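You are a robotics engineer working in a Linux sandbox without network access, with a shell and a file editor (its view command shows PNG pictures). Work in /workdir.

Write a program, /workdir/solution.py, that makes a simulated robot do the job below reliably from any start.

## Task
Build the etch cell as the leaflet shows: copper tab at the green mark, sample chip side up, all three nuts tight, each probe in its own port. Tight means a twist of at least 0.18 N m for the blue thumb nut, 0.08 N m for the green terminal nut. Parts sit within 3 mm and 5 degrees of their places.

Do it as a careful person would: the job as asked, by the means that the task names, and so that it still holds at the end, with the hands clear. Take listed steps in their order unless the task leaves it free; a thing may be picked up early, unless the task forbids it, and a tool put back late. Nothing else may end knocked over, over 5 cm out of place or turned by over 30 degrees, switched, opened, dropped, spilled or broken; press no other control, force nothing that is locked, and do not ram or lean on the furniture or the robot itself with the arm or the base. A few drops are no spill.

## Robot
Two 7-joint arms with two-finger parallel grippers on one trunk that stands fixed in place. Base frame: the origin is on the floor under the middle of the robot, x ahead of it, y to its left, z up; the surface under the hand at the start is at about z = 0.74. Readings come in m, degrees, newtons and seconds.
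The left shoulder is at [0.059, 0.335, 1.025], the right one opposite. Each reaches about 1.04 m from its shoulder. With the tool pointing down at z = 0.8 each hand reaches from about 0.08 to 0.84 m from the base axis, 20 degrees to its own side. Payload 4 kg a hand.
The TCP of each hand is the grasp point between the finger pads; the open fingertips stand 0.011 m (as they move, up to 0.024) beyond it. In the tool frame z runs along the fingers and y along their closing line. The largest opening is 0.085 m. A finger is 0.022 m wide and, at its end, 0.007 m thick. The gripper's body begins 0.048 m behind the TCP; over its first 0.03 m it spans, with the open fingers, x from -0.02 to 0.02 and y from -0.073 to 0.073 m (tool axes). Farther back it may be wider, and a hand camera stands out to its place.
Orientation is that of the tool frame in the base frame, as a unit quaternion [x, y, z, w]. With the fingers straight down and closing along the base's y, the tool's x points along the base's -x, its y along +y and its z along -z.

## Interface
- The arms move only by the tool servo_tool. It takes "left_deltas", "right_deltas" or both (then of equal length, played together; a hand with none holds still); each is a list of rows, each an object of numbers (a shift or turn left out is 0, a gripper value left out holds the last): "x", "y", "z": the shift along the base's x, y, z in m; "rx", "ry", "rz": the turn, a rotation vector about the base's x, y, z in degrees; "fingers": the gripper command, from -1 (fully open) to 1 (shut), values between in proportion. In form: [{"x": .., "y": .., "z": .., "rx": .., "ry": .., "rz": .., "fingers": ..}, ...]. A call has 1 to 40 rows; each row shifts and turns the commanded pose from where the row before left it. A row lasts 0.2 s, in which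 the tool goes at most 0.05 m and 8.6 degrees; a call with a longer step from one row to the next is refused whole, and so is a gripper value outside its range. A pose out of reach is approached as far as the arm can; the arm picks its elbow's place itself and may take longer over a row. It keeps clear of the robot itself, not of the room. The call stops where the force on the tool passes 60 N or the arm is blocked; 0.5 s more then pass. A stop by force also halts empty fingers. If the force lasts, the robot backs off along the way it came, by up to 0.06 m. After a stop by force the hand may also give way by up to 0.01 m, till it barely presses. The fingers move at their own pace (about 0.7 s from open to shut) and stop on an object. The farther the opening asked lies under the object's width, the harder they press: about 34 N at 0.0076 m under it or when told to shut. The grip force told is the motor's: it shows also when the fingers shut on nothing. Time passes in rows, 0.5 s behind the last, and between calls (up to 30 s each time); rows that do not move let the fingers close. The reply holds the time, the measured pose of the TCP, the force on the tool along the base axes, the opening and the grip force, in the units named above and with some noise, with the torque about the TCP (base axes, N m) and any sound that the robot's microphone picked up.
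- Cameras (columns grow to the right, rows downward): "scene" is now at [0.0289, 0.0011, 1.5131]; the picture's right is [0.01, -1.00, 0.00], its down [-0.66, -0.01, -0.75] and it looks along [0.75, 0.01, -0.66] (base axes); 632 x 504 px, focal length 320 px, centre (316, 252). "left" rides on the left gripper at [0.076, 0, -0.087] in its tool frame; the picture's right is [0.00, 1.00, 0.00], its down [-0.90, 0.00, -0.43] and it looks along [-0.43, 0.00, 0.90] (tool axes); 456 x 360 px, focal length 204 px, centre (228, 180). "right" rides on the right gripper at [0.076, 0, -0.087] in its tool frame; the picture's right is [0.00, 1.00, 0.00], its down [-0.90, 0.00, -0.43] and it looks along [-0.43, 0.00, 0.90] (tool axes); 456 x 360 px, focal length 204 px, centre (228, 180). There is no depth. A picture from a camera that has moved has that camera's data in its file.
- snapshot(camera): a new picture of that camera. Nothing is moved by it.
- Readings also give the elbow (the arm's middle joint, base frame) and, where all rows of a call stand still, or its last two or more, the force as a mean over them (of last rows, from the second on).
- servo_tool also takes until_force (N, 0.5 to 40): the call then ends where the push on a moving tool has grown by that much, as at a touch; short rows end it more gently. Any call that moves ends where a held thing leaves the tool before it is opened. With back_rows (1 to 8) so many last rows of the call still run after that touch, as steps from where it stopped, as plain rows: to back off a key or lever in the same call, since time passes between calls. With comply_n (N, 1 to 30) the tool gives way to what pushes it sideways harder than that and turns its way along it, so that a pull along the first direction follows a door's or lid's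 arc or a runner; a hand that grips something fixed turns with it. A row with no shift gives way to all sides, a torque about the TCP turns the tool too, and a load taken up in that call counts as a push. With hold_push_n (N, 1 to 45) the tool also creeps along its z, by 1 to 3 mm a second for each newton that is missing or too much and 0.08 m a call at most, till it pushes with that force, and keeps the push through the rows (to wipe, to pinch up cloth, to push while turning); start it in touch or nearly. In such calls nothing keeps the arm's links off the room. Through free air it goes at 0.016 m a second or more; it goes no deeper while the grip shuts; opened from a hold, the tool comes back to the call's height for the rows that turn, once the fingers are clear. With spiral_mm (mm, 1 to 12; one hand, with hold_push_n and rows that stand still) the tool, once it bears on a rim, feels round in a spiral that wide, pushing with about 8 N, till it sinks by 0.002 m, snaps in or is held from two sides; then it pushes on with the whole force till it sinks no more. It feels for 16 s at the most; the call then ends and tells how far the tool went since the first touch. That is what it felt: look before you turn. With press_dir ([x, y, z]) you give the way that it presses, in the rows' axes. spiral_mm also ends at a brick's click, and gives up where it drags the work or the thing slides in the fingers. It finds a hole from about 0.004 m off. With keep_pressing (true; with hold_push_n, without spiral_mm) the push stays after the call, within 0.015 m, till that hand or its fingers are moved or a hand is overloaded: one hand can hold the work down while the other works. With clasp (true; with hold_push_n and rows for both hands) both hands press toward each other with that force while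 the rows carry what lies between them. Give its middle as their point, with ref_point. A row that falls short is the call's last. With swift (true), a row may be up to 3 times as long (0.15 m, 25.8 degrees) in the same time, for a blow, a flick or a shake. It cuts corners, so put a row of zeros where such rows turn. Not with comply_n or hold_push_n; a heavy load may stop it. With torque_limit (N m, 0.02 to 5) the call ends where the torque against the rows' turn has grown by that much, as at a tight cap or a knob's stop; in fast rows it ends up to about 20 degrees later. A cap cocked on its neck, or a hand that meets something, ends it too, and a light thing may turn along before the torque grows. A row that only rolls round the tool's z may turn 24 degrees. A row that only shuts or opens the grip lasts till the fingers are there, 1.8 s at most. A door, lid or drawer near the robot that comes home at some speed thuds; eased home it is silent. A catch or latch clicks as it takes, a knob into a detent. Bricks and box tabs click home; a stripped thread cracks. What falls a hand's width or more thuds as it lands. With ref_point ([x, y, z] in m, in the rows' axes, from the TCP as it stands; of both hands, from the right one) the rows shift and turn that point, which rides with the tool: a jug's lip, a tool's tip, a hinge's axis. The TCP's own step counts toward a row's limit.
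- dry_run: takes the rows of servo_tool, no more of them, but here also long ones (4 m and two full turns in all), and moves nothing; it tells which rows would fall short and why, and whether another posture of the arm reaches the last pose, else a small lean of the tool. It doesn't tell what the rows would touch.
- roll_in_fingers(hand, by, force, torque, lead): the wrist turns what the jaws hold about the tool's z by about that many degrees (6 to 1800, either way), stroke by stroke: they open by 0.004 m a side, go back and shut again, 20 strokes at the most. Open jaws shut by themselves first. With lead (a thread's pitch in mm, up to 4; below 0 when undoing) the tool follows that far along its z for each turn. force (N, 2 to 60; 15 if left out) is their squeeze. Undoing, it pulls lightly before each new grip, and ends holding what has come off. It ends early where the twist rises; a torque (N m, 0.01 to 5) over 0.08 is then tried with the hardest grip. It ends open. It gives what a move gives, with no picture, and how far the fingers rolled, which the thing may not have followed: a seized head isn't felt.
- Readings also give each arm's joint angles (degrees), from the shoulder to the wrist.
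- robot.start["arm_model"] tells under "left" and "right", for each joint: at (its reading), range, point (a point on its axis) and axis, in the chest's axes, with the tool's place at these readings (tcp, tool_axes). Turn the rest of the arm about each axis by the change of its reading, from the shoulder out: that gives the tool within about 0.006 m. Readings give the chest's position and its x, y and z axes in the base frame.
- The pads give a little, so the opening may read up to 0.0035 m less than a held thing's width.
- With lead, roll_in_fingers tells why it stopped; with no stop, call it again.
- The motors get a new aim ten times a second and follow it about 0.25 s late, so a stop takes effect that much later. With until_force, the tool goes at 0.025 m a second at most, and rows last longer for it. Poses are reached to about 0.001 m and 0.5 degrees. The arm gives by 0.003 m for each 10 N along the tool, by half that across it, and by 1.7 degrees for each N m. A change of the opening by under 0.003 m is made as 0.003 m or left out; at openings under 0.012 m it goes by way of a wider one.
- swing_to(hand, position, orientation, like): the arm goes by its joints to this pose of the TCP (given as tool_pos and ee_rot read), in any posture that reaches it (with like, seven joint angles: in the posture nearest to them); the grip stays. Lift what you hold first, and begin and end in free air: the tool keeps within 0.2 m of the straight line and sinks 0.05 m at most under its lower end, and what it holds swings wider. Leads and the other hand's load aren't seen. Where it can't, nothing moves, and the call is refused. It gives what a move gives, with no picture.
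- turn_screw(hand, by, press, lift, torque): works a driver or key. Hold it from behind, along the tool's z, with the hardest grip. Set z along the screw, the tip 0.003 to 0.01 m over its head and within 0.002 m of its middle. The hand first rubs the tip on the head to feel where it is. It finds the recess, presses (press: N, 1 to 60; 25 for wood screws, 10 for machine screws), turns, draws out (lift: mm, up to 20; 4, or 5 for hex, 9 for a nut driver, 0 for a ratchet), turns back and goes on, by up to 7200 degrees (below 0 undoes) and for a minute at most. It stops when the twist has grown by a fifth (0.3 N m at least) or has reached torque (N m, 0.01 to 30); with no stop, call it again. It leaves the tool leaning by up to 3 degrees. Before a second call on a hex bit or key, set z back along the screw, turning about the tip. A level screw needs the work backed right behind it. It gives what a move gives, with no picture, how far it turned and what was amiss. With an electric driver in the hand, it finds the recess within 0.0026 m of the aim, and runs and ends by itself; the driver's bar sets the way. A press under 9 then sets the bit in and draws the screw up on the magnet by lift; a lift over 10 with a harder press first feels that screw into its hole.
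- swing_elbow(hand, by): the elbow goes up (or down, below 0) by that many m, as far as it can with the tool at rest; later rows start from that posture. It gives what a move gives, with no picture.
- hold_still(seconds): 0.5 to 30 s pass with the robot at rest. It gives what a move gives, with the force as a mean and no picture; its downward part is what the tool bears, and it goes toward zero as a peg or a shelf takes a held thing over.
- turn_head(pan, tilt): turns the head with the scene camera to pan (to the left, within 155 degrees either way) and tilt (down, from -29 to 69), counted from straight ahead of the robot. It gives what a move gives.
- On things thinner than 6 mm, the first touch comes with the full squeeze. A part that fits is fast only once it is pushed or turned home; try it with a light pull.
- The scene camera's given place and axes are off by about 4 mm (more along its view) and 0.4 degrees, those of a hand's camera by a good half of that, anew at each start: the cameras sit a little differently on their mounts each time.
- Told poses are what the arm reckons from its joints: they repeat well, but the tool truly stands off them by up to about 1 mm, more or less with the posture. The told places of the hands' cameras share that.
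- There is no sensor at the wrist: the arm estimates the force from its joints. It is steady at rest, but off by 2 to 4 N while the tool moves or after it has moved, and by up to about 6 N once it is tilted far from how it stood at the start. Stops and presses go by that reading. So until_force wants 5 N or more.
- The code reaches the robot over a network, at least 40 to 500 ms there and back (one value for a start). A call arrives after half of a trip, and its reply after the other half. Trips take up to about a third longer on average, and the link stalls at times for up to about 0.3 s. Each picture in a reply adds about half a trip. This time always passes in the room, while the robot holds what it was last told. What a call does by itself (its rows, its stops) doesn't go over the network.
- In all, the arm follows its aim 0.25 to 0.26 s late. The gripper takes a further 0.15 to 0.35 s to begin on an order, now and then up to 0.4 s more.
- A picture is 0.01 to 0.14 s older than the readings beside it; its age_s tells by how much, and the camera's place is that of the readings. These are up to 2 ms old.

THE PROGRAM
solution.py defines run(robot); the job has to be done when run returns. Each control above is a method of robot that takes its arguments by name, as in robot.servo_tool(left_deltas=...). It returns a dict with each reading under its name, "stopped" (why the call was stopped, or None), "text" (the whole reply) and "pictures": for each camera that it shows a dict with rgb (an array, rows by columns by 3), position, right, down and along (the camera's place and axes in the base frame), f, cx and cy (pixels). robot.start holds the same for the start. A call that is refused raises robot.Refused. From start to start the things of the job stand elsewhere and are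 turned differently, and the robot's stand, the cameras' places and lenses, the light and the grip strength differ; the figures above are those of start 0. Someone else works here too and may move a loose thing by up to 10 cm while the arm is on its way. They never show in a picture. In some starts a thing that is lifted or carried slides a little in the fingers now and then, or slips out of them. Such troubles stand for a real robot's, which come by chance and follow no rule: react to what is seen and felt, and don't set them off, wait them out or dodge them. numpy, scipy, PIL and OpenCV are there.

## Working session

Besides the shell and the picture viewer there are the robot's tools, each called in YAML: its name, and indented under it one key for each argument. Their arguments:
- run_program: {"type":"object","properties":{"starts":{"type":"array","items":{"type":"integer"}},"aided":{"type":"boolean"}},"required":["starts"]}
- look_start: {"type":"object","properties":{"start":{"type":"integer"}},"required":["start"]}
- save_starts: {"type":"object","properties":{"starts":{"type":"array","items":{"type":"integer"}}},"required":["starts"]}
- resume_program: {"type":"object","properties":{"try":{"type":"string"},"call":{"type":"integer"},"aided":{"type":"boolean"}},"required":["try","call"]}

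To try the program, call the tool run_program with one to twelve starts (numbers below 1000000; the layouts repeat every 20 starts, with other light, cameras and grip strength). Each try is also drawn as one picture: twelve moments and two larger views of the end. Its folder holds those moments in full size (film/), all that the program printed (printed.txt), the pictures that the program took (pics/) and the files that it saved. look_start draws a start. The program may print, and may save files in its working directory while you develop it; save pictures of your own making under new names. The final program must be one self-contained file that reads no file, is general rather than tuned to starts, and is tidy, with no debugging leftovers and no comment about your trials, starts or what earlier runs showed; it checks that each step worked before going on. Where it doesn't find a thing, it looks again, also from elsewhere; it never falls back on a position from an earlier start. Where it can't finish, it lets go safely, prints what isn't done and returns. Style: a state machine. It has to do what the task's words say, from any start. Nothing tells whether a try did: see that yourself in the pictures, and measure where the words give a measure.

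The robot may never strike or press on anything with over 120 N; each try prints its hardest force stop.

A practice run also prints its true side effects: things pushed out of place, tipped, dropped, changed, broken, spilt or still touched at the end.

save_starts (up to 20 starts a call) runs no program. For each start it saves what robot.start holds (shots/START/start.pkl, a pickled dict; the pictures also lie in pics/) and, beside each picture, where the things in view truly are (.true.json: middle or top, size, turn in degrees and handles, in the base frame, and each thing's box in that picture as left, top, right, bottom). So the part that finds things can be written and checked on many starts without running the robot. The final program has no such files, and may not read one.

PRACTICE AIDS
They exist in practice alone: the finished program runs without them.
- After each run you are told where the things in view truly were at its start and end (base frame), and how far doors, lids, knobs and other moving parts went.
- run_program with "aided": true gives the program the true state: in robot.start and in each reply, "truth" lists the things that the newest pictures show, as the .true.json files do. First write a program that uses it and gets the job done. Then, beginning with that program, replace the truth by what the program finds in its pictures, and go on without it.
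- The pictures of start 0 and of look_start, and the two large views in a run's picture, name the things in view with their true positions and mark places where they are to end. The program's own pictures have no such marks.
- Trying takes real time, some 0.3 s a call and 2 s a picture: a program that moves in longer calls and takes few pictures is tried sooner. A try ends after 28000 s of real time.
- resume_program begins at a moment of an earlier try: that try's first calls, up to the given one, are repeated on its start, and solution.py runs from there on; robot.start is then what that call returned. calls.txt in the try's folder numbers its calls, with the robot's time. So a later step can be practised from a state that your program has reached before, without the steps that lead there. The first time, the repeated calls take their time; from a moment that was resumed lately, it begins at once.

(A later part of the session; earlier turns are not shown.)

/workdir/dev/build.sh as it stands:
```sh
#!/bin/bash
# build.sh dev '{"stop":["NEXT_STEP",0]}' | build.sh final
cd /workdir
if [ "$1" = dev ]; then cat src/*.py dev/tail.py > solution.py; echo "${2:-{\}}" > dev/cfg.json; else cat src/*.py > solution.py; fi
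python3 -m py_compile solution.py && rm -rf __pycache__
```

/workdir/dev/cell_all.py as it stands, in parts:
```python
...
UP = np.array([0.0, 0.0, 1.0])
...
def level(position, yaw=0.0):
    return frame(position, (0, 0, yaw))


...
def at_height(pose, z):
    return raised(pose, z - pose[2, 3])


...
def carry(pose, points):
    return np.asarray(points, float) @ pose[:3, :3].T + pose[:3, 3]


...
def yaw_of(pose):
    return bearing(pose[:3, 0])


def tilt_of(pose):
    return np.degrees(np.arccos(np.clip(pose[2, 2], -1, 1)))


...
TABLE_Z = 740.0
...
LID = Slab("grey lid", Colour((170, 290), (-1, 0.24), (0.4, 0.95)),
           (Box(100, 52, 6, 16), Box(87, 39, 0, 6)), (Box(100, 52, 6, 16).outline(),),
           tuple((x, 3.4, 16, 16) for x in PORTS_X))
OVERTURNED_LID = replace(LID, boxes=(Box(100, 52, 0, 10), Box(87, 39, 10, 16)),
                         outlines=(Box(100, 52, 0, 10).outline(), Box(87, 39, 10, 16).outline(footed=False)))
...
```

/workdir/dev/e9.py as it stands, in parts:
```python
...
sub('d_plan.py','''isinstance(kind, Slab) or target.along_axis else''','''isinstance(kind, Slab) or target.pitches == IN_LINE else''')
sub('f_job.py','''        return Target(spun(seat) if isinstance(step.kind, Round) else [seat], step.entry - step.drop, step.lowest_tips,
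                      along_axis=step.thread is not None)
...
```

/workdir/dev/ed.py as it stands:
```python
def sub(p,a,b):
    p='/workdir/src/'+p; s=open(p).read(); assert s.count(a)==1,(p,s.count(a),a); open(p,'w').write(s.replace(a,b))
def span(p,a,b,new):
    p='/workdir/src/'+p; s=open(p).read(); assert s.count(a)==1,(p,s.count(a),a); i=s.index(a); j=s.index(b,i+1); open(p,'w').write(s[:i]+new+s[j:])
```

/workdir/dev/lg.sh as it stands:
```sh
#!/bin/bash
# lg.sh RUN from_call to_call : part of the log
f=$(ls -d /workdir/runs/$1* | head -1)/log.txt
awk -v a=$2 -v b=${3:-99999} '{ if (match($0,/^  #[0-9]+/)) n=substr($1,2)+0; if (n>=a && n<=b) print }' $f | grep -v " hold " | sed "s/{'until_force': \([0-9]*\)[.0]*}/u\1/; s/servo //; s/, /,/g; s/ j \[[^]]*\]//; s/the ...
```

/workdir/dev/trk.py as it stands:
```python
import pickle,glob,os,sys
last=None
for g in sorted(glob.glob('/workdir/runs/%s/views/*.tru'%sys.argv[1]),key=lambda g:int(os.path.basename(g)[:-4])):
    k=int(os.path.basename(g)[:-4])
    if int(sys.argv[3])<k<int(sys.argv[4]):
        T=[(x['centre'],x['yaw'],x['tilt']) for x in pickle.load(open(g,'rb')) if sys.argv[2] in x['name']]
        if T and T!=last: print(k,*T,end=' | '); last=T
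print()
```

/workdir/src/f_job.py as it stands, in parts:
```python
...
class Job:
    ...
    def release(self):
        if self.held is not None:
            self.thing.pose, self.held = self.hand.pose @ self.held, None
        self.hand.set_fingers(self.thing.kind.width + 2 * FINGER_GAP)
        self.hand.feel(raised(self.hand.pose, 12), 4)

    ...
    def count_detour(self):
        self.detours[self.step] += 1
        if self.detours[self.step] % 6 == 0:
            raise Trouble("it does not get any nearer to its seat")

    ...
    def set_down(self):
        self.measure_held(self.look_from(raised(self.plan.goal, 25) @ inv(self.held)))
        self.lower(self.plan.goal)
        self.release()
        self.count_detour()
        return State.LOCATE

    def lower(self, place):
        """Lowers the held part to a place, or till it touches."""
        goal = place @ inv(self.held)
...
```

```bash
cd /workdir/dev; ./lg.sh 030_start177 675 745 150 | awk '/^==/||/PRINT/||/plan/{print} /^    edge/{match($0,/q[0-9.]+/); if (substr($0,RSTART+1,4)>0.72) print}' | head -70; python3 trk.py 030_start177 lid 0 999;  ls ../runs/030_start177/views | grep png | tr '\n' ' '
```

```text
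== SEARCH grey lid call 683 real 13
PRINT grey lid: looking for it
    edge grey lid [680,683] q0.78 [838.0 157.8 740.0 y90.1 t0.0] d(18.50 -19.33 -12.01 | 0.0 0.0 2.1)
    edge grey lid [680,683] q0.79 [834.5 153.2 744.4 y88.5 t2.2] d(13.77 -16.01 -7.64 | -1.6 1.5 0.5)
    edge grey lid [680,683] q0.76 [836.1 156.5 741.3 y88.7 t1.5] d(-1.31 1.85 1.27 | 0.9 1.2 -1.4)
    edge grey lid [680,683] q0.76 [566.4 -35.8 744.2 y96.0 t0.0] d(0.61 3.58 -7.85 | 0.0 0.0 0.0)
    edge grey lid [680,683] q0.89 [567.4 -37.8 743.9 y96.0 t10.8] d(-1.49 2.74 -8.06 | -3.8 10.1 0.4)
    edge grey lid [680,683] q0.90 [566.9 -38.0 743.6 y96.0 t10.7] d(-2.24 -0.26 -0.51 | -1.3 10.7 0.1)
    edge grey lid(over) [680,683] q0.94 [566.4 -37.1 746.7 y96.2 t7.2] d(-0.77 3.67 -5.33 | 0.9 7.1 0.1)
    edge grey lid(over) [680,683] q0.95 [566.4 -37.1 746.7 y96.2 t7.2] d(-0.99 -0.10 2.53 | 0.8 7.2 0.7)
    edge grey lid [680,683] q0.86 [865.1 118.2 733.2 y10.7 t9.4] d(28.82 10.31 -18.81 | 8.8 3.3 2.4)
    edge grey lid [680,683] q0.86 [866.4 119.4 730.7 y11.0 t10.0] d(7.05 6.15 -9.97 | 8.9 4.6 1.6)
    edge grey lid(over) [680,683] q0.78 [854.9 113.4 744.3 y9.2 t8.9] d(18.00 6.98 -7.74 | 7.9 -4.2 1.5)
== LOCATE grey lid call 683 real 14
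    edge grey lid [687,690] q0.77 [565.8 -38.3 744.2 y96.6 t13.0] d(-0.81 0.71 -2.61 | 4.5 4.7 0.1)
    edge grey lid [687,690] q0.75 [564.1 -38.1 745.1 y96.3 t16.5] d(-1.93 3.22 -1.01 | 13.0 10.2 -0.7)
    edge grey lid(over) [687,690] q0.94 [566.7 -37.4 746.9 y96.2 t7.5] d(-0.26 -0.28 0.19 | 0.1 0.3 -0.0)
    edge grey lid(over) [687,690] q0.94 [566.7 -37.3 746.9 y96.2 t7.5] d(-0.75 0.26 3.13 | 1.0 7.5 -0.3)
    edge grey lid [687,690] q0.80 [566.7 -38.4 744.3 y96.5 t12.6] d(-0.72 0.13 -2.72 | 0.9 5.0 0.2)
    edge grey lid [687,690] q0.77 [564.1 -38.2 745.0 y96.4 t16.5] d(-1.96 3.23 -1.13 | 12.8 10.3 -0.6)
    edge grey lid(over) [687,690] q0.94 [566.7 -37.3 746.9 y96.2 t7.5] d(0.00 -0.00 -0.00 | -0.0 0.0 -0.0)
    edge grey lid(over) [687,690] q0.94 [566.7 -37.3 746.9 y96.2 t7.5] d(-0.76 0.25 3.18 | 1.0 7.5 -0.3)
== CHOOSE grey lid call 690 real 24
== PICK grey lid call 692 real 30
    plan right spot grip (39.66 0.00 -15.97 | 83.1 0.0 -159.7) take [571.0 -74.4 767.9 y-85.0 t47.5] leave [416.8 65.7 814.7 y-9.8 t65.0]
    edge grey lid(over) [696] q0.93 [566.7 -38.5 747.0 y96.0 t7.5] d(-1.12 0.16 0.00 | 0.0 -0.0 -0.1)
    edge grey lid(over) [702] q0.99 [566.0 -37.9 799.6 y95.9 t7.6] d(0.75 -0.14 -1.86 | -0.4 0.1 -0.1)
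== SET_DOWN grey lid call 702 real 44
    edge grey lid(over) [706] q0.99 [450.2 60.7 813.7 y-9.3 t120.0] d(-0.13 -0.01 0.17 | 0.0 0.3 -0.0)
== LOCATE grey lid call 710 real 65
== SEARCH grey lid call 719 real 80
PRINT grey lid: looking for it
PRINT grey lid: it does not get any nearer to its seat
== RECOVER grey lid call 719 real 80
== NEXT_STEP grey lid call 719 real 80
== LOCATE grey lid call 719 real 80
== SEARCH grey lid call 726 real 88
PRINT grey lid: looking for it
    edge grey lid [723,726] q0.91 [437.9 61.7 740.2 y169.7 t0.0] d(0.44 -1.62 -11.85 | 0.0 0.0 1.7)
    edge grey lid [723,726] q0.91 [437.9 61.8 740.1 y169.8 t0.7] d(0.44 -1.77 -11.89 | -0.7 -0.1 1.8)
    edge grey lid [723,726] q0.90 [438.0 61.8 740.1 y169.7 t0.7] d(-0.03 -0.14 -0.05 | -0.7 0.3 -0.1)
    edge grey lid [723,726] q0.90 [437.9 61.7 740.2 y169.8 t0.0] d(-1.81 -10.28 -31.84 | 0.0 0.0 1.8)
    edge grey lid [723,726] q0.76 [437.7 60.3 742.5 y169.6 t10.0] d(-1.88 -8.85 -29.48 | 10.0 0.5 1.6)
    edge grey lid [723,726] q0.90 [438.0 61.8 740.1 y169.7 t0.7] d(-0.02 -0.14 -0.04 | -0.7 0.3 -0.1)
    edge grey lid [723,726] q0.90 [437.9 61.8 740.1 y169.8 t0.7] d(-0.38 -6.75 -23.10 | -0.7 -0.1 1.4)
    edge grey lid(over) [723,726] q0.80 [654.9 61.8 796.2 y89.6 t27.8] d(1.98 -4.86 4.19 | -27.7 2.6 2.3)
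    edge grey lid [723,726] q0.73 [637.0 69.9 805.2 y95.0 t0.0] d(1.11 -7.19 -6.80 | 0.0 0.0 -1.0)
    edge grey lid(over) [723,726] q0.89 [657.8 67.9 794.0 y87.4 t39.1] d(3.39 -27.62 -17.95 | -36.3 -1.7 -9.7)
    edge grey lid [723,726] q0.73 [647.1 117.9 790.5 y107.5 t19.2] d(7.99 -22.88 -24.39 | -4.1 -4.5 10.8)
    edge grey lid [723,726] q0.76 [653.7 117.1 792.0 y96.6 t30.0] d(14.11 -29.33 -20.02 | -30.0 -2.3 -0.0)
    edge grey lid [723,726] q0.77 [653.8 120.6 779.4 y93.2 t2.6] d(26.90 -29.84 -27.12 | -1.2 -11.9 -3.0)
    edge grey lid(over) [723,726] q0.74 [652.2 118.8 794.3 y95.4 t34.7] d(15.97 -28.01 -17.74 | -34.7 -0.9 -0.9)
== LOCATE grey lid call 726 real 100
== SEARCH grey lid call 733 real 119
PRINT grey lid: looking for it
    edge grey lid [730,733] q0.88 [436.8 62.1 738.1 y169.6 t0.0] d(5.44 -1.36 -13.87 | 0.0 0.0 -2.4)
    edge grey lid [730,733] q0.89 [437.9 62.3 739.0 y169.6 t1.7] d(-1.00 -0.39 0.85 | -1.5 0.8 0.1)
    edge grey lid [730,733] q0.95 [437.2 62.0 738.4 y169.6 t0.0] d(20.92 -0.57 -33.57 | 0.0 0.0 -6.4)
    edge grey lid [730,733] q0.88 [437.8 62.3 739.0 y169.6 t1.7] d(-0.60 -0.39 0.54 | -1.5 0.8 0.0)
    edge grey lid [730,733] q0.73 [446.0 55.1 776.5 y-8.5 t26.1] d(-20.02 -0.90 -15.50 | -14.6 21.7 -5.4)
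    edge grey lid [730,733] q0.78 [655.7 69.9 814.3 y94.0 t10.0] d(-8.17 2.36 -16.48 | 1.0 23.9 1.8)
== LOCATE grey lid call 733 real 130
    edge grey lid [737,740] q0.98 [437.6 61.7 740.3 y169.6 t0.0] d(0.12 0.61 1.28 | 0.0 0.0 -0.0)
    edge grey lid [737,740] q0.99 [437.6 61.9 740.2 y169.7 t1.0] d(0.15 0.38 1.20 | 0.6 -1.1 0.0)
    edge grey lid [737,740] q0.99 [437.6 61.9 740.2 y169.7 t1.0] d(0.04 -0.20 -0.09 | -0.9 -0.3 0.1)
    edge grey lid [737,740] q0.98 [437.6 61.7 740.3 y169.6 t0.0] d(0.00 0.07 0.27 | 0.0 0.0 -0.1)
    edge grey lid [737,740] q0.99 [437.6 61.9 740.2 y169.7 t1.0] d(0.04 -0.13 0.17 | -0.9 -0.3 0.0)
    edge grey lid [737,740] q0.99 [437.6 61.9 740.2 y169.7 t1.0] d(0.03 -0.20 -0.09 | -0.9 -0.3 0.1)
== CHOOSE grey lid call 740 real 145
== PICK grey lid call 741 real 146

680.png 683.png 687.png 690.png 696.png 702.png 706.png 716.png 719.png 723.png 726.png 730.png 733.png 737.png 740.png 745.png 751.png 754.png 757.png 760.png 768.png 771.png 
```

```bash
cd /workdir/dev; cat > e12.py <<'E'
from ed import *
sub('f_job.py','''        self.release()
        self.count_detour()
''','''        self.release()
        thing = self.thing
        if thing.kind is OVERTURNED_LID and tilt_of(thing.pose) > 90:       # let go of, it tips over
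            thing.kind, thing.pose = LID, at_height(level(carry(thing.pose, LID.height * UP), yaw_of(thing.pose)), TABLE_Z)
        self.count_detour()
''')
E
python3 e12.py; ./build.sh dev '{}'
```

```text
(no output)
```

run_program:
  starts: [83,84,85,86,88,89,90,92,94,99,80,91]

```text
start 83: the program ran to its end; ended at 2424 s after 897 calls; force stops 0; side effects: none; picture: runs/031_start83/film.png
truly, at the start (base frame, m): etch cell base middle [0.654, -0.038, 0.779], turned -90.0 degrees; copper contact plate middle [0.572, 0.272, 0.765], turned -93.0 degrees; beige sample plate middle [0.673, 0.266, 0.761], turned -93.0 degrees; purple chip sample middle [0.521, 0.195, 0.753], turned -93.0 degrees; black seal plate middle [0.75, 0.262, 0.758], turned -93.0 degrees; white cell body middle [0.685, -0.295, 0.775], turned -90.0 degrees; orange spacer ring middle [0.487, -0.427, 0.742], turned -122.0 degrees; orange spacer ring middle [0.615, -0.367, 0.75], turned 125.0 degrees; grey cell lid middle [0.595, -0.233, 0.756], turned -90.0 degrees; red counter electrode middle [0.762, -0.317, 0.787], turned -90.0 degrees; blue reference electrode middle [0.762, -0.229, 0.787], turned -90.0 degrees; black heat probe middle [0.762, -0.361, 0.787], turned -90.0 degrees; yellow gas tube middle [0.762, -0.273, 0.787], turned -90.0 degrees; blue thumb nut middle [0.526, -0.276, 0.756], turned 67.0 degrees; blue thumb nut middle [0.535, -0.381, 0.756], turned 90.0 degrees; green terminal nut middle [0.531, 0.355, 0.756], turned 87.0 degrees
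truly, at the end (base frame, m): etch cell base middle [0.654, -0.038, 0.779], turned -90.0 degrees; copper contact plate middle [0.63, -0.039, 0.77], turned -90.0 degrees; beige sample plate middle [0.654, -0.038, 0.771], turned -90.0 degrees; white cell body middle [0.655, -0.039, 0.808], turned -90.0 degrees; orange spacer ring middle [0.654, -0.124, 0.795], turned -92.0 degrees; orange spacer ring middle [0.655, 0.047, 0.795], turned 155.0 degrees; grey cell lid middle [0.655, -0.039, 0.838], turned -90.0 degrees; red counter electrode middle [0.655, -0.005, 0.839], turned -45.0 degrees; blue reference electrode middle [0.655, -0.028, 0.839], turned -46.0 degrees; black heat probe middle [0.655, -0.051, 0.839], turned -14.0 degrees; yellow gas tube middle [0.655, -0.073, 0.839], turned -46.0 degrees; blue thumb nut middle [0.655, 0.048, 0.806], turned 95.0 degrees; blue thumb nut middle [0.654, -0.124, 0.806], turned 97.0 degrees; green terminal nut middle [0.598, -0.039, 0.774], turned -19.0 degrees; probe parts board middle [0.64, -0.295, 0.767], turned -90.0 degrees; plate parts board middle [0.641, 0.268, 0.748], turned -93.0 degrees
#897 The etch cell is built.
steps done 15 calls 897 real 4603 cpu 61 MB 132

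start 84: the program ran to its end; ended at 1952 s after 894 calls; force stops 0; side effects: none; picture: runs/031_start84/film.png
truly, at the start (base frame, m): etch cell base middle [0.644, 0.017, 0.779], turned -93.0 degrees; copper contact plate middle [0.571, 0.285, 0.765], turned -90.0 degrees; beige sample plate middle [0.672, 0.285, 0.761], turned -90.0 degrees; purple chip sample middle [0.525, 0.205, 0.753], turned -90.0 degrees; black seal plate middle [0.75, 0.285, 0.758], turned -90.0 degrees; white cell body middle [0.685, -0.245, 0.775], turned -90.0 degrees; orange spacer ring middle [0.526, -0.225, 0.75], turned -12.0 degrees; orange spacer ring middle [0.605, -0.342, 0.75], turned -146.0 degrees; grey cell lid middle [0.595, -0.183, 0.756], turned -90.0 degrees; red counter electrode middle [0.762, -0.267, 0.787], turned -90.0 degrees; blue reference electrode middle [0.762, -0.179, 0.787], turned -90.0 degrees; black heat probe middle [0.762, -0.311, 0.787], turned -90.0 degrees; yellow gas tube middle [0.762, -0.223, 0.787], turned -90.0 degrees; blue thumb nut middle [0.532, -0.302, 0.756], turned -175.0 degrees; blue thumb nut middle [0.511, -0.351, 0.756], turned 54.0 degrees; green terminal nut middle [0.687, 0.431, 0.75], turned 4.0 degrees
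truly, at the end (base frame, m): etch cell base middle [0.644, 0.017, 0.779], turned -93.0 degrees; copper contact plate middle [0.62, 0.019, 0.77], turned -93.0 degrees; beige sample plate middle [0.645, 0.018, 0.771], turned -93.0 degrees; purple chip sample middle [0.645, 0.018, 0.771], turned -105.0 degrees; black seal plate middle [0.644, 0.017, 0.778], turned -93.0 degrees; white cell body middle [0.645, 0.017, 0.808], turned -93.0 degrees; grey cell lid middle [0.644, 0.017, 0.838], turned -93.0 degrees; blue reference electrode middle [0.645, 0.028, 0.839], turned -45.0 degrees; blue thumb nut middle [0.649, 0.103, 0.806], turned -133.0 degrees; blue thumb nut middle [0.64, -0.069, 0.806], turned 47.0 degrees; green terminal nut middle [0.589, 0.02, 0.774], turned 157.0 degrees; plate parts board middle [0.64, 0.285, 0.748], turned -90.0 degrees; probe parts board middle [0.64, -0.245, 0.767], turned -90.0 degrees
#894 The etch cell is built.
steps done 15 calls 894 real 3587 cpu 61 MB 131

start 85: the program ran to its end; ended at 1005 s after 439 calls; force stops 0; side effects: none; picture: runs/031_start85/film.png
truly, at the start (base frame, m): etch cell base middle [0.644, -0.023, 0.779], turned -95.0 degrees; copper contact plate middle [0.567, 0.264, 0.765], turned -87.0 degrees; beige sample plate middle [0.668, 0.269, 0.761], turned -87.0 degrees; purple chip sample middle [0.525, 0.182, 0.753], turned -87.0 degrees; black seal plate middle [0.746, 0.273, 0.758], turned -87.0 degrees; white cell body middle [0.685, -0.295, 0.775], turned -90.0 degrees; orange spacer ring middle [0.574, -0.312, 0.75], turned -8.0 degrees; orange spacer ring middle [0.6, -0.397, 0.75], turned -21.0 degrees; grey cell lid middle [0.595, -0.233, 0.756], turned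 -90.0 degrees; red counter electrode middle [0.762, -0.317, 0.787], turned -90.0 degrees; blue reference electrode middle [0.762, -0.229, 0.787], turned -90.0 degrees; black heat probe middle [0.762, -0.361, 0.787], turned -90.0 degrees; yellow gas tube middle [0.762, -0.273, 0.787], turned -90.0 degrees; blue thumb nut middle [0.48, -0.363, 0.75], turned -111.0 degrees; blue thumb nut middle [0.535, -0.381, 0.756], turned 90.0 degrees; green terminal nut middle [0.517, 0.342, 0.756], turned 93.0 degrees
truly, at the end (base frame, m): etch cell base middle [0.644, -0.023, 0.779], turned -95.0 degrees; copper contact plate middle [0.62, -0.021, 0.771], turned -95.0 degrees; beige sample plate middle [0.668, 0.269, 0.761], turned -87.0 degrees; purple chip sample middle [0.525, 0.182, 0.753], turned -87.0 degrees; black seal plate middle [0.746, 0.273, 0.758], turned -87.0 degrees; white cell body middle [0.685, -0.295, 0.775], turned -90.0 degrees; orange spacer ring middle [0.6, -0.397, 0.75], turned -21.0 degrees; grey cell lid middle [0.595, -0.233, 0.756], turned -90.0 degrees; blue thumb nut middle [0.48, -0.363, 0.75], turned -111.0 degrees; blue thumb nut middle [0.535, -0.381, 0.756], turned 90.0 degrees; green terminal nut middle [0.517, 0.342, 0.756], turned 93.0 degrees; probe parts board middle [0.64, -0.295, 0.767], turned -90.0 degrees; plate parts board middle [0.636, 0.267, 0.748], turned -87.0 degrees
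not found in survey ['beige sample plate', 'purple chip sample']
#96 beige sample plate: looking for it
#123 beige sample plate: it is nowhere to be seen
#123 beige sample plate: looking for it
#151 beige sample plate: it is nowhere to be seen
#151 beige sample plate: looking for it
#178 beige sample plate: it is nowhere to be seen
not found in survey ['beige sample plate', 'purple chip sample']
#206 beige sample plate: looking for it
#227 beige sample plate: looking for it
#254 beige sample plate: it is nowhere to be seen
#254 beige sample plate: looking for it
#254 beige sample plate: it does not get any nearer to its seat
#254 beige sample plate: looking for it
#281 beige sample plate: it is nowhere to be seen
not found in survey ['beige sample plate', 'purple chip sample']
#308 beige sample plate: looking for it
#329 beige sample plate: looking for it
#356 beige sample plate: it is nowhere to be seen
#356 beige sample plate: looking for it
#383 beige sample plate: it is nowhere to be seen
#383 beige sample plate: looking for it
#410 beige sample plate: it is nowhere to be seen
not found in survey ['beige sample plate']
#438 beige sample plate: looking for it
#438 beige sample plate: it does not get any nearer to its seat
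#439 Not done: beige sample plate, purple chip sample, black seal plate, white cell body, orange ring, orange ring, blue thumb nut, blue thumb nut, green terminal nut, grey lid, yellow probe, black probe, blue probe, red probe.
steps done 1 calls 439 real 1279 cpu 285 MB 133

start 86: the program ran to its end; ended at 2135 s after 1030 calls; force stops 0; side effects: none; picture: runs/031_start86/film.png
truly, at the start (base frame, m): etch cell base middle [0.668, -0.092, 0.779], turned -90.0 degrees; copper contact plate middle [0.553, 0.298, 0.761], turned 98.0 degrees; beige sample plate middle [0.672, 0.185, 0.761], turned -90.0 degrees; purple chip sample middle [0.525, 0.105, 0.753], turned -90.0 degrees; black seal plate middle [0.75, 0.185, 0.758], turned -90.0 degrees; white cell body middle [0.685, -0.345, 0.775], turned -90.0 degrees; orange spacer ring middle [0.6, -0.373, 0.75], turned -90.0 degrees; orange spacer ring middle [0.6, -0.429, 0.75], turned -90.0 degrees; grey cell lid middle [0.595, -0.283, 0.756], turned -90.0 degrees; red counter electrode middle [0.762, -0.367, 0.787], turned -90.0 degrees; blue reference electrode middle [0.762, -0.279, 0.787], turned -90.0 degrees; black heat probe middle [0.762, -0.411, 0.787], turned -90.0 degrees; yellow gas tube middle [0.762, -0.323, 0.787], turned -90.0 degrees; blue thumb nut middle [0.515, -0.336, 0.756], turned 98.0 degrees; blue thumb nut middle [0.613, -0.528, 0.748], turned -94.0 degrees; green terminal nut middle [0.813, 0.155, 0.75], turned 78.0 degrees
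truly, at the end (base frame, m): etch cell base middle [0.668, -0.092, 0.779], turned -90.0 degrees; copper contact plate middle [0.645, -0.092, 0.77], turned -90.0 degrees; beige sample plate middle [0.669, -0.092, 0.771], turned -90.0 degrees; white cell body middle [0.669, -0.092, 0.808], turned -90.0 degrees; grey cell lid middle [0.669, -0.092, 0.838], turned -90.0 degrees; red counter electrode middle [0.67, -0.058, 0.839], turned -16.0 degrees; yellow gas tube middle [0.67, -0.126, 0.839], turned -31.0 degrees; blue thumb nut middle [0.668, -0.006, 0.806], turned 110.0 degrees; blue thumb nut middle [0.668, -0.178, 0.806], turned 19.0 degrees; green terminal nut middle [0.613, -0.092, 0.774], turned 54.0 degrees; probe parts board middle [0.64, -0.345, 0.767], turned -90.0 degrees
#977 red probe: it does not go in
#1030 The etch cell is built.
steps done 15 calls 1030 real 4061 cpu 89 MB 131

start 88: the program ran to its end; ended at 2045 s after 905 calls; force stops 0; side effects: none; picture: runs/031_start88/film.png
truly, at the start (base frame, m): etch cell base middle [0.639, -0.025, 0.779], turned -94.0 degrees; copper contact plate middle [0.571, 0.235, 0.765], turned -90.0 degrees; beige sample plate middle [0.672, 0.235, 0.761], turned -90.0 degrees; purple chip sample middle [0.525, 0.155, 0.753], turned -90.0 degrees; black seal plate middle [0.75, 0.235, 0.758], turned -90.0 degrees; white cell body middle [0.685, -0.295, 0.775], turned -90.0 degrees; orange spacer ring middle [0.6, -0.326, 0.75], turned 32.0 degrees; grey cell lid middle [0.595, -0.233, 0.756], turned -90.0 degrees; red counter electrode middle [0.762, -0.317, 0.787], turned -90.0 degrees; blue reference electrode middle [0.762, -0.229, 0.787], turned -90.0 degrees;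 black heat probe middle [0.762, -0.361, 0.787], turned -90.0 degrees; yellow gas tube middle [0.762, -0.273, 0.787], turned -90.0 degrees; blue thumb nut middle [0.528, -0.369, 0.756], turned 2.0 degrees; blue thumb nut middle [0.576, -0.398, 0.756], turned -78.0 degrees; green terminal nut middle [0.48, 0.306, 0.75], turned 81.0 degrees; probe parts board middle [0.64, -0.295, 0.767], turned -90.0 degrees
truly, at the end (base frame, m): etch cell base middle [0.639, -0.025, 0.779], turned -94.0 degrees; copper contact plate middle [0.615, -0.023, 0.77], turned -94.0 degrees; beige sample plate middle [0.639, -0.025, 0.771], turned -94.0 degrees; black seal plate middle [0.639, -0.025, 0.778], turned -94.0 degrees; white cell body middle [0.639, -0.025, 0.808], turned -94.0 degrees; grey cell lid middle [0.64, -0.025, 0.838], turned -94.0 degrees; red counter electrode middle [0.642, 0.009, 0.839], turned -31.0 degrees; yellow gas tube middle [0.637, -0.059, 0.839], turned -45.0 degrees; blue thumb nut middle [0.645, 0.061, 0.806], turned 49.0 degrees; blue thumb nut middle [0.633, -0.11, 0.806], turned -73.0 degrees; green terminal nut middle [0.583, -0.021, 0.774], turned 122.0 degrees; probe parts board middle [0.64, -0.295, 0.767], turned -90.0 degrees; plate parts board middle [0.64, 0.235, 0.748], turned -90.0 degrees
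#905 The etch cell is built.
steps done 15 calls 905 real 3966 cpu 80 MB 132

start 89: the program ran to its end; ended at 3020 s after 1267 calls; force stops 0; side effects: none; picture: runs/031_start89/film.png
truly, at the start (base frame, m): etch cell base middle [0.65, -0.071, 0.779], turned -89.0 degrees; copper contact plate middle [0.523, 0.217, 0.76], turned 0.0 degrees; beige sample plate middle [0.667, 0.233, 0.761], turned -86.0 degrees; purple chip sample middle [0.525, 0.144, 0.753], turned -86.0 degrees; black seal plate middle [0.745, 0.238, 0.758], turned -86.0 degrees; white cell body middle [0.685, -0.345, 0.775], turned -90.0 degrees; orange spacer ring middle [0.599, -0.382, 0.75], turned 55.0 degrees; grey cell lid middle [0.595, -0.283, 0.756], turned -90.0 degrees; red counter electrode middle [0.762, -0.367, 0.787], turned -90.0 degrees; blue reference electrode middle [0.762, -0.279, 0.787], turned -90.0 degrees; black heat probe middle [0.762, -0.411, 0.787], turned -90.0 degrees; yellow gas tube middle [0.762, -0.323, 0.787], turned -90.0 degrees; blue thumb nut middle [0.535, -0.373, 0.756], turned 90.0 degrees; blue thumb nut middle [0.535, -0.431, 0.756], turned 90.0 degrees; green terminal nut middle [0.515, 0.303, 0.756], turned 94.0 degrees; probe parts board middle [0.64, -0.345, 0.767], turned -90.0 degrees
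truly, at the end (base frame, m): etch cell base middle [0.65, -0.071, 0.779], turned -89.0 degrees; copper contact plate middle [0.626, -0.071, 0.77], turned -89.0 degrees; beige sample plate middle [0.65, -0.07, 0.771], turned -89.0 degrees; white cell body middle [0.65, -0.071, 0.808], turned -90.0 degrees; grey cell lid middle [0.649, -0.07, 0.838], turned -90.0 degrees; red counter electrode middle [0.649, -0.036, 0.839], turned -15.0 degrees; blue reference electrode middle [0.649, -0.059, 0.839], turned -30.0 degrees; black heat probe middle [0.65, -0.081, 0.839], turned -145.0 degrees; yellow gas tube middle [0.65, -0.105, 0.839], turned -31.0 degrees; blue thumb nut middle [0.648, 0.015, 0.806], turned 106.0 degrees; blue thumb nut middle [0.651, -0.157, 0.806], turned 90.0 degrees; green terminal nut middle [0.594, -0.071, 0.774], turned -20.0 degrees; probe parts board middle [0.64, -0.345, 0.767], turned -90.0 degrees; plate parts board middle [0.635, 0.231, 0.748], turned -86.0 degrees
#779 black probe: the right hand did not get where it was sent: stopped in row 16 (right hand): the held thing left the tool; the commanded pose is now the measured one
#791 black probe: it is no longer where it was seen
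#886 black probe: it is not seen in its seat
#922 black probe: looking for it
#949 black probe: it is nowhere to be seen
#949 black probe: looking for it
#976 black probe: it is nowhere to be seen
#976 black probe: looking for it
#1003 black probe: it is nowhere to be seen
#1037 black probe: looking for it
#1064 black probe: it is nowhere to be seen
#1064 black probe: looking for it
#1064 black probe: it does not get any nearer to its seat
#1064 black probe: looking for it
#1267 The etch cell is built.
steps done 15 calls 1267 real 5717 cpu 295 MB 143

start 90: the program ran to its end; ended at 1982 s after 895 calls; force stops 0; side effects: none; picture: runs/031_start90/film.png
truly, at the start (base frame, m): etch cell base middle [0.687, -0.033, 0.779], turned -85.0 degrees; copper contact plate middle [0.483, 0.213, 0.76], turned 0.0 degrees; beige sample plate middle [0.672, 0.235, 0.761], turned -90.0 degrees; purple chip sample middle [0.525, 0.155, 0.753], turned -90.0 degrees; black seal plate middle [0.75, 0.235, 0.758], turned -90.0 degrees; white cell body middle [0.685, -0.295, 0.775], turned -90.0 degrees; orange spacer ring middle [0.76, -0.394, 0.75], turned 8.0 degrees; orange spacer ring middle [0.534, -0.24, 0.75], turned -158.0 degrees; grey cell lid middle [0.595, -0.233, 0.756], turned -90.0 degrees; red counter electrode middle [0.762, -0.317, 0.787], turned -90.0 degrees; blue reference electrode middle [0.762, -0.229, 0.787], turned -90.0 degrees; black heat probe middle [0.762, -0.361, 0.787], turned -90.0 degrees; yellow gas tube middle [0.762, -0.273, 0.787], turned -90.0 degrees; blue thumb nut middle [0.594, -0.329, 0.756], turned 46.0 degrees; blue thumb nut middle [0.507, -0.371, 0.756], turned -142.0 degrees; green terminal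 nut middle [0.493, 0.384, 0.75], turned -171.0 degrees
truly, at the end (base frame, m): etch cell base middle [0.687, -0.033, 0.779], turned -85.0 degrees; copper contact plate middle [0.663, -0.035, 0.77], turned -85.0 degrees; beige sample plate middle [0.687, -0.033, 0.771], turned -85.0 degrees; black seal plate middle [0.688, -0.033, 0.778], turned -85.0 degrees; white cell body middle [0.688, -0.033, 0.808], turned -85.0 degrees; orange spacer ring middle [0.694, -0.119, 0.795], turned 6.0 degrees; orange spacer ring middle [0.68, 0.052, 0.795], turned -158.0 degrees; grey cell lid middle [0.688, -0.033, 0.838], turned -85.0 degrees; blue reference electrode middle [0.687, -0.022, 0.839], turned -60.0 degrees; blue thumb nut middle [0.68, 0.053, 0.806], turned 77.0 degrees; blue thumb nut middle [0.695, -0.119, 0.806], turned -127.0 degrees; green terminal nut middle [0.631, -0.038, 0.774], turned 116.0 degrees; probe parts board middle [0.64, -0.295, 0.767], turned -90.0 degrees; plate parts board middle [0.64, 0.235, 0.748], turned -90.0 degrees
#895 The etch cell is built.
steps done 15 calls 895 real 3751 cpu 83 MB 132

start 92: the program ran to its end; ended at 2228 s after 979 calls; force stops 0; side effects: none; picture: runs/031_start92/film.png
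truly, at the start (base frame, m): etch cell base middle [0.66, -0.034, 0.779], turned -86.0 degrees; copper contact plate middle [0.571, 0.235, 0.765], turned -90.0 degrees; beige sample plate middle [0.672, 0.235, 0.761], turned -90.0 degrees; purple chip sample middle [0.525, 0.155, 0.753], turned -90.0 degrees; black seal plate middle [0.75, 0.235, 0.758], turned -90.0 degrees; white cell body middle [0.685, -0.295, 0.775], turned -90.0 degrees; orange spacer ring middle [0.541, -0.248, 0.75], turned 79.0 degrees; grey cell lid middle [0.595, -0.233, 0.756], turned -90.0 degrees; red counter electrode middle [0.762, -0.317, 0.787], turned -90.0 degrees; blue reference electrode middle [0.762, -0.229, 0.787], turned -90.0 degrees; black heat probe middle [0.762, -0.361, 0.787], turned -90.0 degrees; yellow gas tube middle [0.762, -0.273, 0.787], turned -90.0 degrees; blue thumb nut middle [0.506, -0.335, 0.756], turned -87.0 degrees; blue thumb nut middle [0.483, -0.423, 0.75], turned -86.0 degrees; green terminal nut middle [0.465, 0.339, 0.75], turned 99.0 degrees; plate parts board middle [0.64, 0.235, 0.748], turned -90.0 degrees
truly, at the end (base frame, m): etch cell base middle [0.661, -0.034, 0.779], turned -86.0 degrees; copper contact plate middle [0.637, -0.036, 0.77], turned -86.0 degrees; beige sample plate middle [0.661, -0.034, 0.771], turned -86.0 degrees; white cell body middle [0.66, -0.034, 0.808], turned -86.0 degrees; grey cell lid middle [0.661, -0.034, 0.838], turned -86.0 degrees; red counter electrode middle [0.658, 0.0, 0.839], turned -45.0 degrees; black heat probe middle [0.662, -0.046, 0.839], turned -14.0 degrees; yellow gas tube middle [0.663, -0.068, 0.839], turned -31.0 degrees; blue thumb nut middle [0.655, 0.052, 0.806], turned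 -49.0 degrees; blue thumb nut middle [0.667, -0.12, 0.806], turned -41.0 degrees; green terminal nut middle [0.605, -0.038, 0.774], turned 42.0 degrees; probe parts board middle [0.64, -0.295, 0.767], turned -90.0 degrees; plate parts board middle [0.64, 0.235, 0.748], turned -90.0 degrees
#979 The etch cell is built.
steps done 15 calls 979 real 4200 cpu 66 MB 132

start 94: the program ran to its end; ended at 1967 s after 875 calls; force stops 0; side effects: none; picture: runs/031_start94/film.png
truly, at the start (base frame, m): etch cell base middle [0.636, -0.068, 0.779], turned -91.0 degrees; copper contact plate middle [0.568, 0.216, 0.765], turned -94.0 degrees; beige sample plate middle [0.668, 0.209, 0.761], turned -94.0 degrees; purple chip sample middle [0.516, 0.14, 0.753], turned -94.0 degrees; black seal plate middle [0.746, 0.203, 0.758], turned -94.0 degrees; white cell body middle [0.685, -0.345, 0.775], turned -90.0 degrees; orange spacer ring middle [0.532, -0.287, 0.75], turned 45.0 degrees; orange spacer ring middle [0.618, -0.402, 0.75], turned -117.0 degrees; grey cell lid middle [0.595, -0.283, 0.756], turned -90.0 degrees; red counter electrode middle [0.762, -0.367, 0.787], turned -90.0 degrees; blue reference electrode middle [0.762, -0.279, 0.787], turned -90.0 degrees; black heat probe middle [0.762, -0.411, 0.787], turned -90.0 degrees; yellow gas tube middle [0.762, -0.323, 0.787], turned -90.0 degrees; blue thumb nut middle [0.479, -0.311, 0.75], turned 87.0 degrees; blue thumb nut middle [0.557, -0.434, 0.756], turned -154.0 degrees; green terminal nut middle [0.528, 0.299, 0.756], turned 86.0 degrees
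truly, at the end (base frame, m): etch cell base middle [0.636, -0.068, 0.779], turned -91.0 degrees; copper contact plate middle [0.612, -0.068, 0.77], turned -90.0 degrees; beige sample plate middle [0.635, -0.068, 0.771], turned -91.0 degrees; white cell body middle [0.636, -0.068, 0.808], turned -91.0 degrees; orange spacer ring middle [0.636, 0.018, 0.795], turned 45.0 degrees; orange spacer ring middle [0.634, -0.153, 0.795], turned -87.0 degrees; grey cell lid middle [0.636, -0.069, 0.838], turned -91.0 degrees; blue thumb nut middle [0.636, 0.018, 0.806], turned 125.0 degrees; blue thumb nut middle [0.635, -0.154, 0.806], turned -137.0 degrees; green terminal nut middle [0.58, -0.068, 0.774], turned -20.0 degrees; probe parts board middle [0.64, -0.345, 0.767], turned -90.0 degrees; plate parts board middle [0.636, 0.211, 0.748], turned -94.0 degrees
#875 The etch cell is built.
steps done 15 calls 875 real 3757 cpu 60 MB 131

start 99: the program ran to its end; ended at 2714 s after 1144 calls; force stops 0; side effects: none; picture: runs/031_start99/film.png
truly, at the start (base frame, m): etch cell base middle [0.634, -0.037, 0.779], turned -94.0 degrees; copper contact plate middle [0.571, 0.235, 0.765], turned -90.0 degrees; beige sample plate middle [0.672, 0.235, 0.761], turned -90.0 degrees; purple chip sample middle [0.525, 0.155, 0.753], turned -90.0 degrees; black seal plate middle [0.75, 0.235, 0.758], turned -90.0 degrees; white cell body middle [0.685, -0.295, 0.775], turned -90.0 degrees; orange spacer ring middle [0.577, -0.326, 0.75], turned -66.0 degrees; orange spacer ring middle [0.536, -0.26, 0.75], turned 127.0 degrees; grey cell lid middle [0.595, -0.233, 0.756], turned -90.0 degrees; red counter electrode middle [0.762, -0.317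, 0.787], turned -90.0 degrees; blue reference electrode middle [0.762, -0.229, 0.787], turned -90.0 degrees; black heat probe middle [0.762, -0.361, 0.787], turned -90.0 degrees; yellow gas tube middle [0.762, -0.273, 0.787], turned -90.0 degrees; blue thumb nut middle [0.535, -0.323, 0.756], turned 90.0 degrees; blue thumb nut middle [0.519, -0.379, 0.756], turned 31.0 degrees; green terminal nut middle [0.48, 0.265, 0.748], turned 158.0 degrees
truly, at the end (base frame, m): etch cell base middle [0.634, -0.037, 0.779], turned -94.0 degrees; copper contact plate middle [0.61, -0.036, 0.77], turned -94.0 degrees; beige sample plate middle [0.633, -0.037, 0.771], turned -94.0 degrees; black seal plate middle [0.633, -0.037, 0.778], turned -94.0 degrees; white cell body middle [0.634, -0.037, 0.808], turned -94.0 degrees; orange spacer ring middle [0.639, 0.048, 0.795], turned 172.0 degrees; grey cell lid middle [0.634, -0.037, 0.838], turned -94.0 degrees; yellow gas tube middle [0.632, -0.071, 0.839], turned -30.0 degrees; blue thumb nut middle [0.639, 0.049, 0.806], turned 119.0 degrees; blue thumb nut middle [0.628, -0.123, 0.806], turned 52.0 degrees; green terminal nut middle [0.578, -0.033, 0.774], turned 124.0 degrees; probe parts board middle [0.64, -0.295, 0.767], turned -90.0 degrees; plate parts board middle [0.64, 0.235, 0.748], turned -90.0 degrees
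#203 black seal plate: the left hand did not get where it was sent: stopped in row 18 (left hand): the held thing left the tool; the commanded pose is now the measured one
#211 black seal plate: the base is not where it was
#239 black seal plate: the base was not seen
#267 black seal plate: the base was not seen
#310 black seal plate: the fingers did not get hold of it
#489 blue thumb nut: the right hand did not get where it was sent: stopped in row 16 (right hand): the held thing left the tool; the commanded pose is now the measured one
#497 blue thumb nut: looking for it
#1144 The etch cell is built.
steps done 15 calls 1144 real 5242 cpu 99 MB 132

start 80: the program ran to its end; ended at 2318 s after 964 calls; force stops 0; side effects: none; picture: runs/031_start80/film.png
truly, at the start (base frame, m): etch cell base middle [0.64, -0.029, 0.779], turned -91.0 degrees; copper contact plate middle [0.571, 0.235, 0.765], turned -90.0 degrees; beige sample plate middle [0.672, 0.235, 0.761], turned -90.0 degrees; purple chip sample middle [0.525, 0.155, 0.753], turned -90.0 degrees; black seal plate middle [0.75, 0.235, 0.758], turned -90.0 degrees; white cell body middle [0.685, -0.295, 0.775], turned -90.0 degrees; orange spacer ring middle [0.597, -0.332, 0.75], turned -105.0 degrees; orange spacer ring middle [0.6, -0.379, 0.75], turned -90.0 degrees; grey cell lid middle [0.595, -0.233, 0.756], turned -90.0 degrees; red counter electrode middle [0.762, -0.317, 0.787], turned -90.0 degrees; blue reference electrode middle [0.762, -0.229, 0.787], turned -90.0 degrees; black heat probe middle [0.762, -0.361, 0.787], turned -90.0 degrees; yellow gas tube middle [0.762, -0.273, 0.787], turned -90.0 degrees; blue thumb nut middle [0.507, -0.273, 0.756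], turned 14.0 degrees; blue thumb nut middle [0.535, -0.381, 0.756], turned 90.0 degrees; green terminal nut middle [0.48, 0.326, 0.75], turned -164.0 degrees
truly, at the end (base frame, m): etch cell base middle [0.64, -0.029, 0.779], turned -91.0 degrees; copper contact plate middle [0.616, -0.029, 0.77], turned -90.0 degrees; beige sample plate middle [0.639, -0.029, 0.771], turned -90.0 degrees; black seal plate middle [0.64, -0.03, 0.778], turned -91.0 degrees; white cell body middle [0.64, -0.03, 0.808], turned -90.0 degrees; orange spacer ring middle [0.641, 0.056, 0.795], turned -90.0 degrees; grey cell lid middle [0.639, -0.03, 0.838], turned -90.0 degrees; red counter electrode middle [0.64, 0.004, 0.839], turned -33.0 degrees; blue reference electrode middle [0.64, -0.019, 0.839], turned -30.0 degrees; black heat probe middle [0.639, -0.041, 0.839], turned -14.0 degrees; yellow gas tube middle [0.639, -0.064, 0.839], turned -31.0 degrees; blue thumb nut middle [0.641, 0.057, 0.806], turned 43.0 degrees; blue thumb nut middle [0.639, -0.115, 0.806], turned 97.0 degrees; green terminal nut middle [0.584, -0.029, 0.774], turned -158.0 degrees; probe parts board middle [0.64, -0.295, 0.767], turned -90.0 degrees; plate parts board middle [0.64, 0.235, 0.748], turned -90.0 degrees
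#194 black seal plate: the left hand did not get where it was sent: stopped in row 12 (left hand): the held thing left the tool; the commanded pose is now the measured one
#201 black seal plate: looking for it
#404 blue thumb nut: the right hand did not get where it was sent: stopped in row 16 (right hand): the held thing left the tool; the commanded pose is now the measured one
#412 blue thumb nut: looking for it
#964 The etch cell is built.
steps done 15 calls 964 real 4217 cpu 66 MB 131

start 91: the program ran to its end; ended at 2454 s after 898 calls; force stops 0; side effects: none; picture: runs/031_start91/film.png
truly, at the start (base frame, m): etch cell base middle [0.642, -0.025, 0.779], turned -91.0 degrees; copper contact plate middle [0.564, 0.257, 0.765], turned -86.0 degrees; beige sample plate middle [0.664, 0.264, 0.761], turned -86.0 degrees; purple chip sample middle [0.523, 0.174, 0.753], turned -86.0 degrees; black seal plate middle [0.742, 0.269, 0.758], turned -86.0 degrees; white cell body middle [0.685, -0.295, 0.775], turned -90.0 degrees; orange spacer ring middle [0.528, -0.251, 0.75], turned -157.0 degrees; orange spacer ring middle [0.6, -0.379, 0.75], turned -90.0 degrees; grey cell lid middle [0.595, -0.233, 0.756], turned -90.0 degrees; red counter electrode middle [0.762, -0.317, 0.787], turned -90.0 degrees; blue reference electrode middle [0.762, -0.229, 0.787], turned -90.0 degrees; black heat probe middle [0.762, -0.361, 0.787], turned -90.0 degrees; yellow gas tube middle [0.762, -0.273, 0.787], turned -90.0 degrees; blue thumb nut middle [0.479, -0.266, 0.75], turned 56.0 degrees; blue thumb nut middle [0.508, -0.383, 0.756], turned 102.0 degrees; green terminal nut middle [0.496, 0.258, 0.756], turned 0.0 degrees
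truly, at the end (base frame, m): etch cell base middle [0.642, -0.025, 0.779], turned -91.0 degrees; copper contact plate middle [0.618, -0.025, 0.77], turned -91.0 degrees; beige sample plate middle [0.642, -0.025, 0.771], turned -91.0 degrees; white cell body middle [0.642, -0.025, 0.808], turned -91.0 degrees; orange spacer ring middle [0.643, 0.061, 0.795], turned -142.0 degrees; orange spacer ring middle [0.641, -0.11, 0.795], turned -60.0 degrees; grey cell lid middle [0.642, -0.025, 0.838], turned -91.0 degrees; red counter electrode middle [0.643, 0.009, 0.839], turned -30.0 degrees; blue reference electrode middle [0.642, -0.014, 0.839], turned -31.0 degrees; black heat probe middle [0.642, -0.037, 0.839], turned -15.0 degrees; yellow gas tube middle [0.642, -0.06, 0.839], turned -30.0 degrees; blue thumb nut middle [0.643, 0.061, 0.806], turned 96.0 degrees; blue thumb nut middle [0.641, -0.111, 0.806], turned 107.0 degrees; green terminal nut middle [0.586, -0.024, 0.774], turned -109.0 degrees; probe parts board middle [0.64, -0.295, 0.767], turned -90.0 degrees; plate parts board middle [0.633, 0.262, 0.748], turned -86.0 degrees
#148 purple chip sample: it is no longer where it was seen
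#898 The etch cell is built.
steps done 15 calls 898 real 4715 cpu 61 MB 132
```

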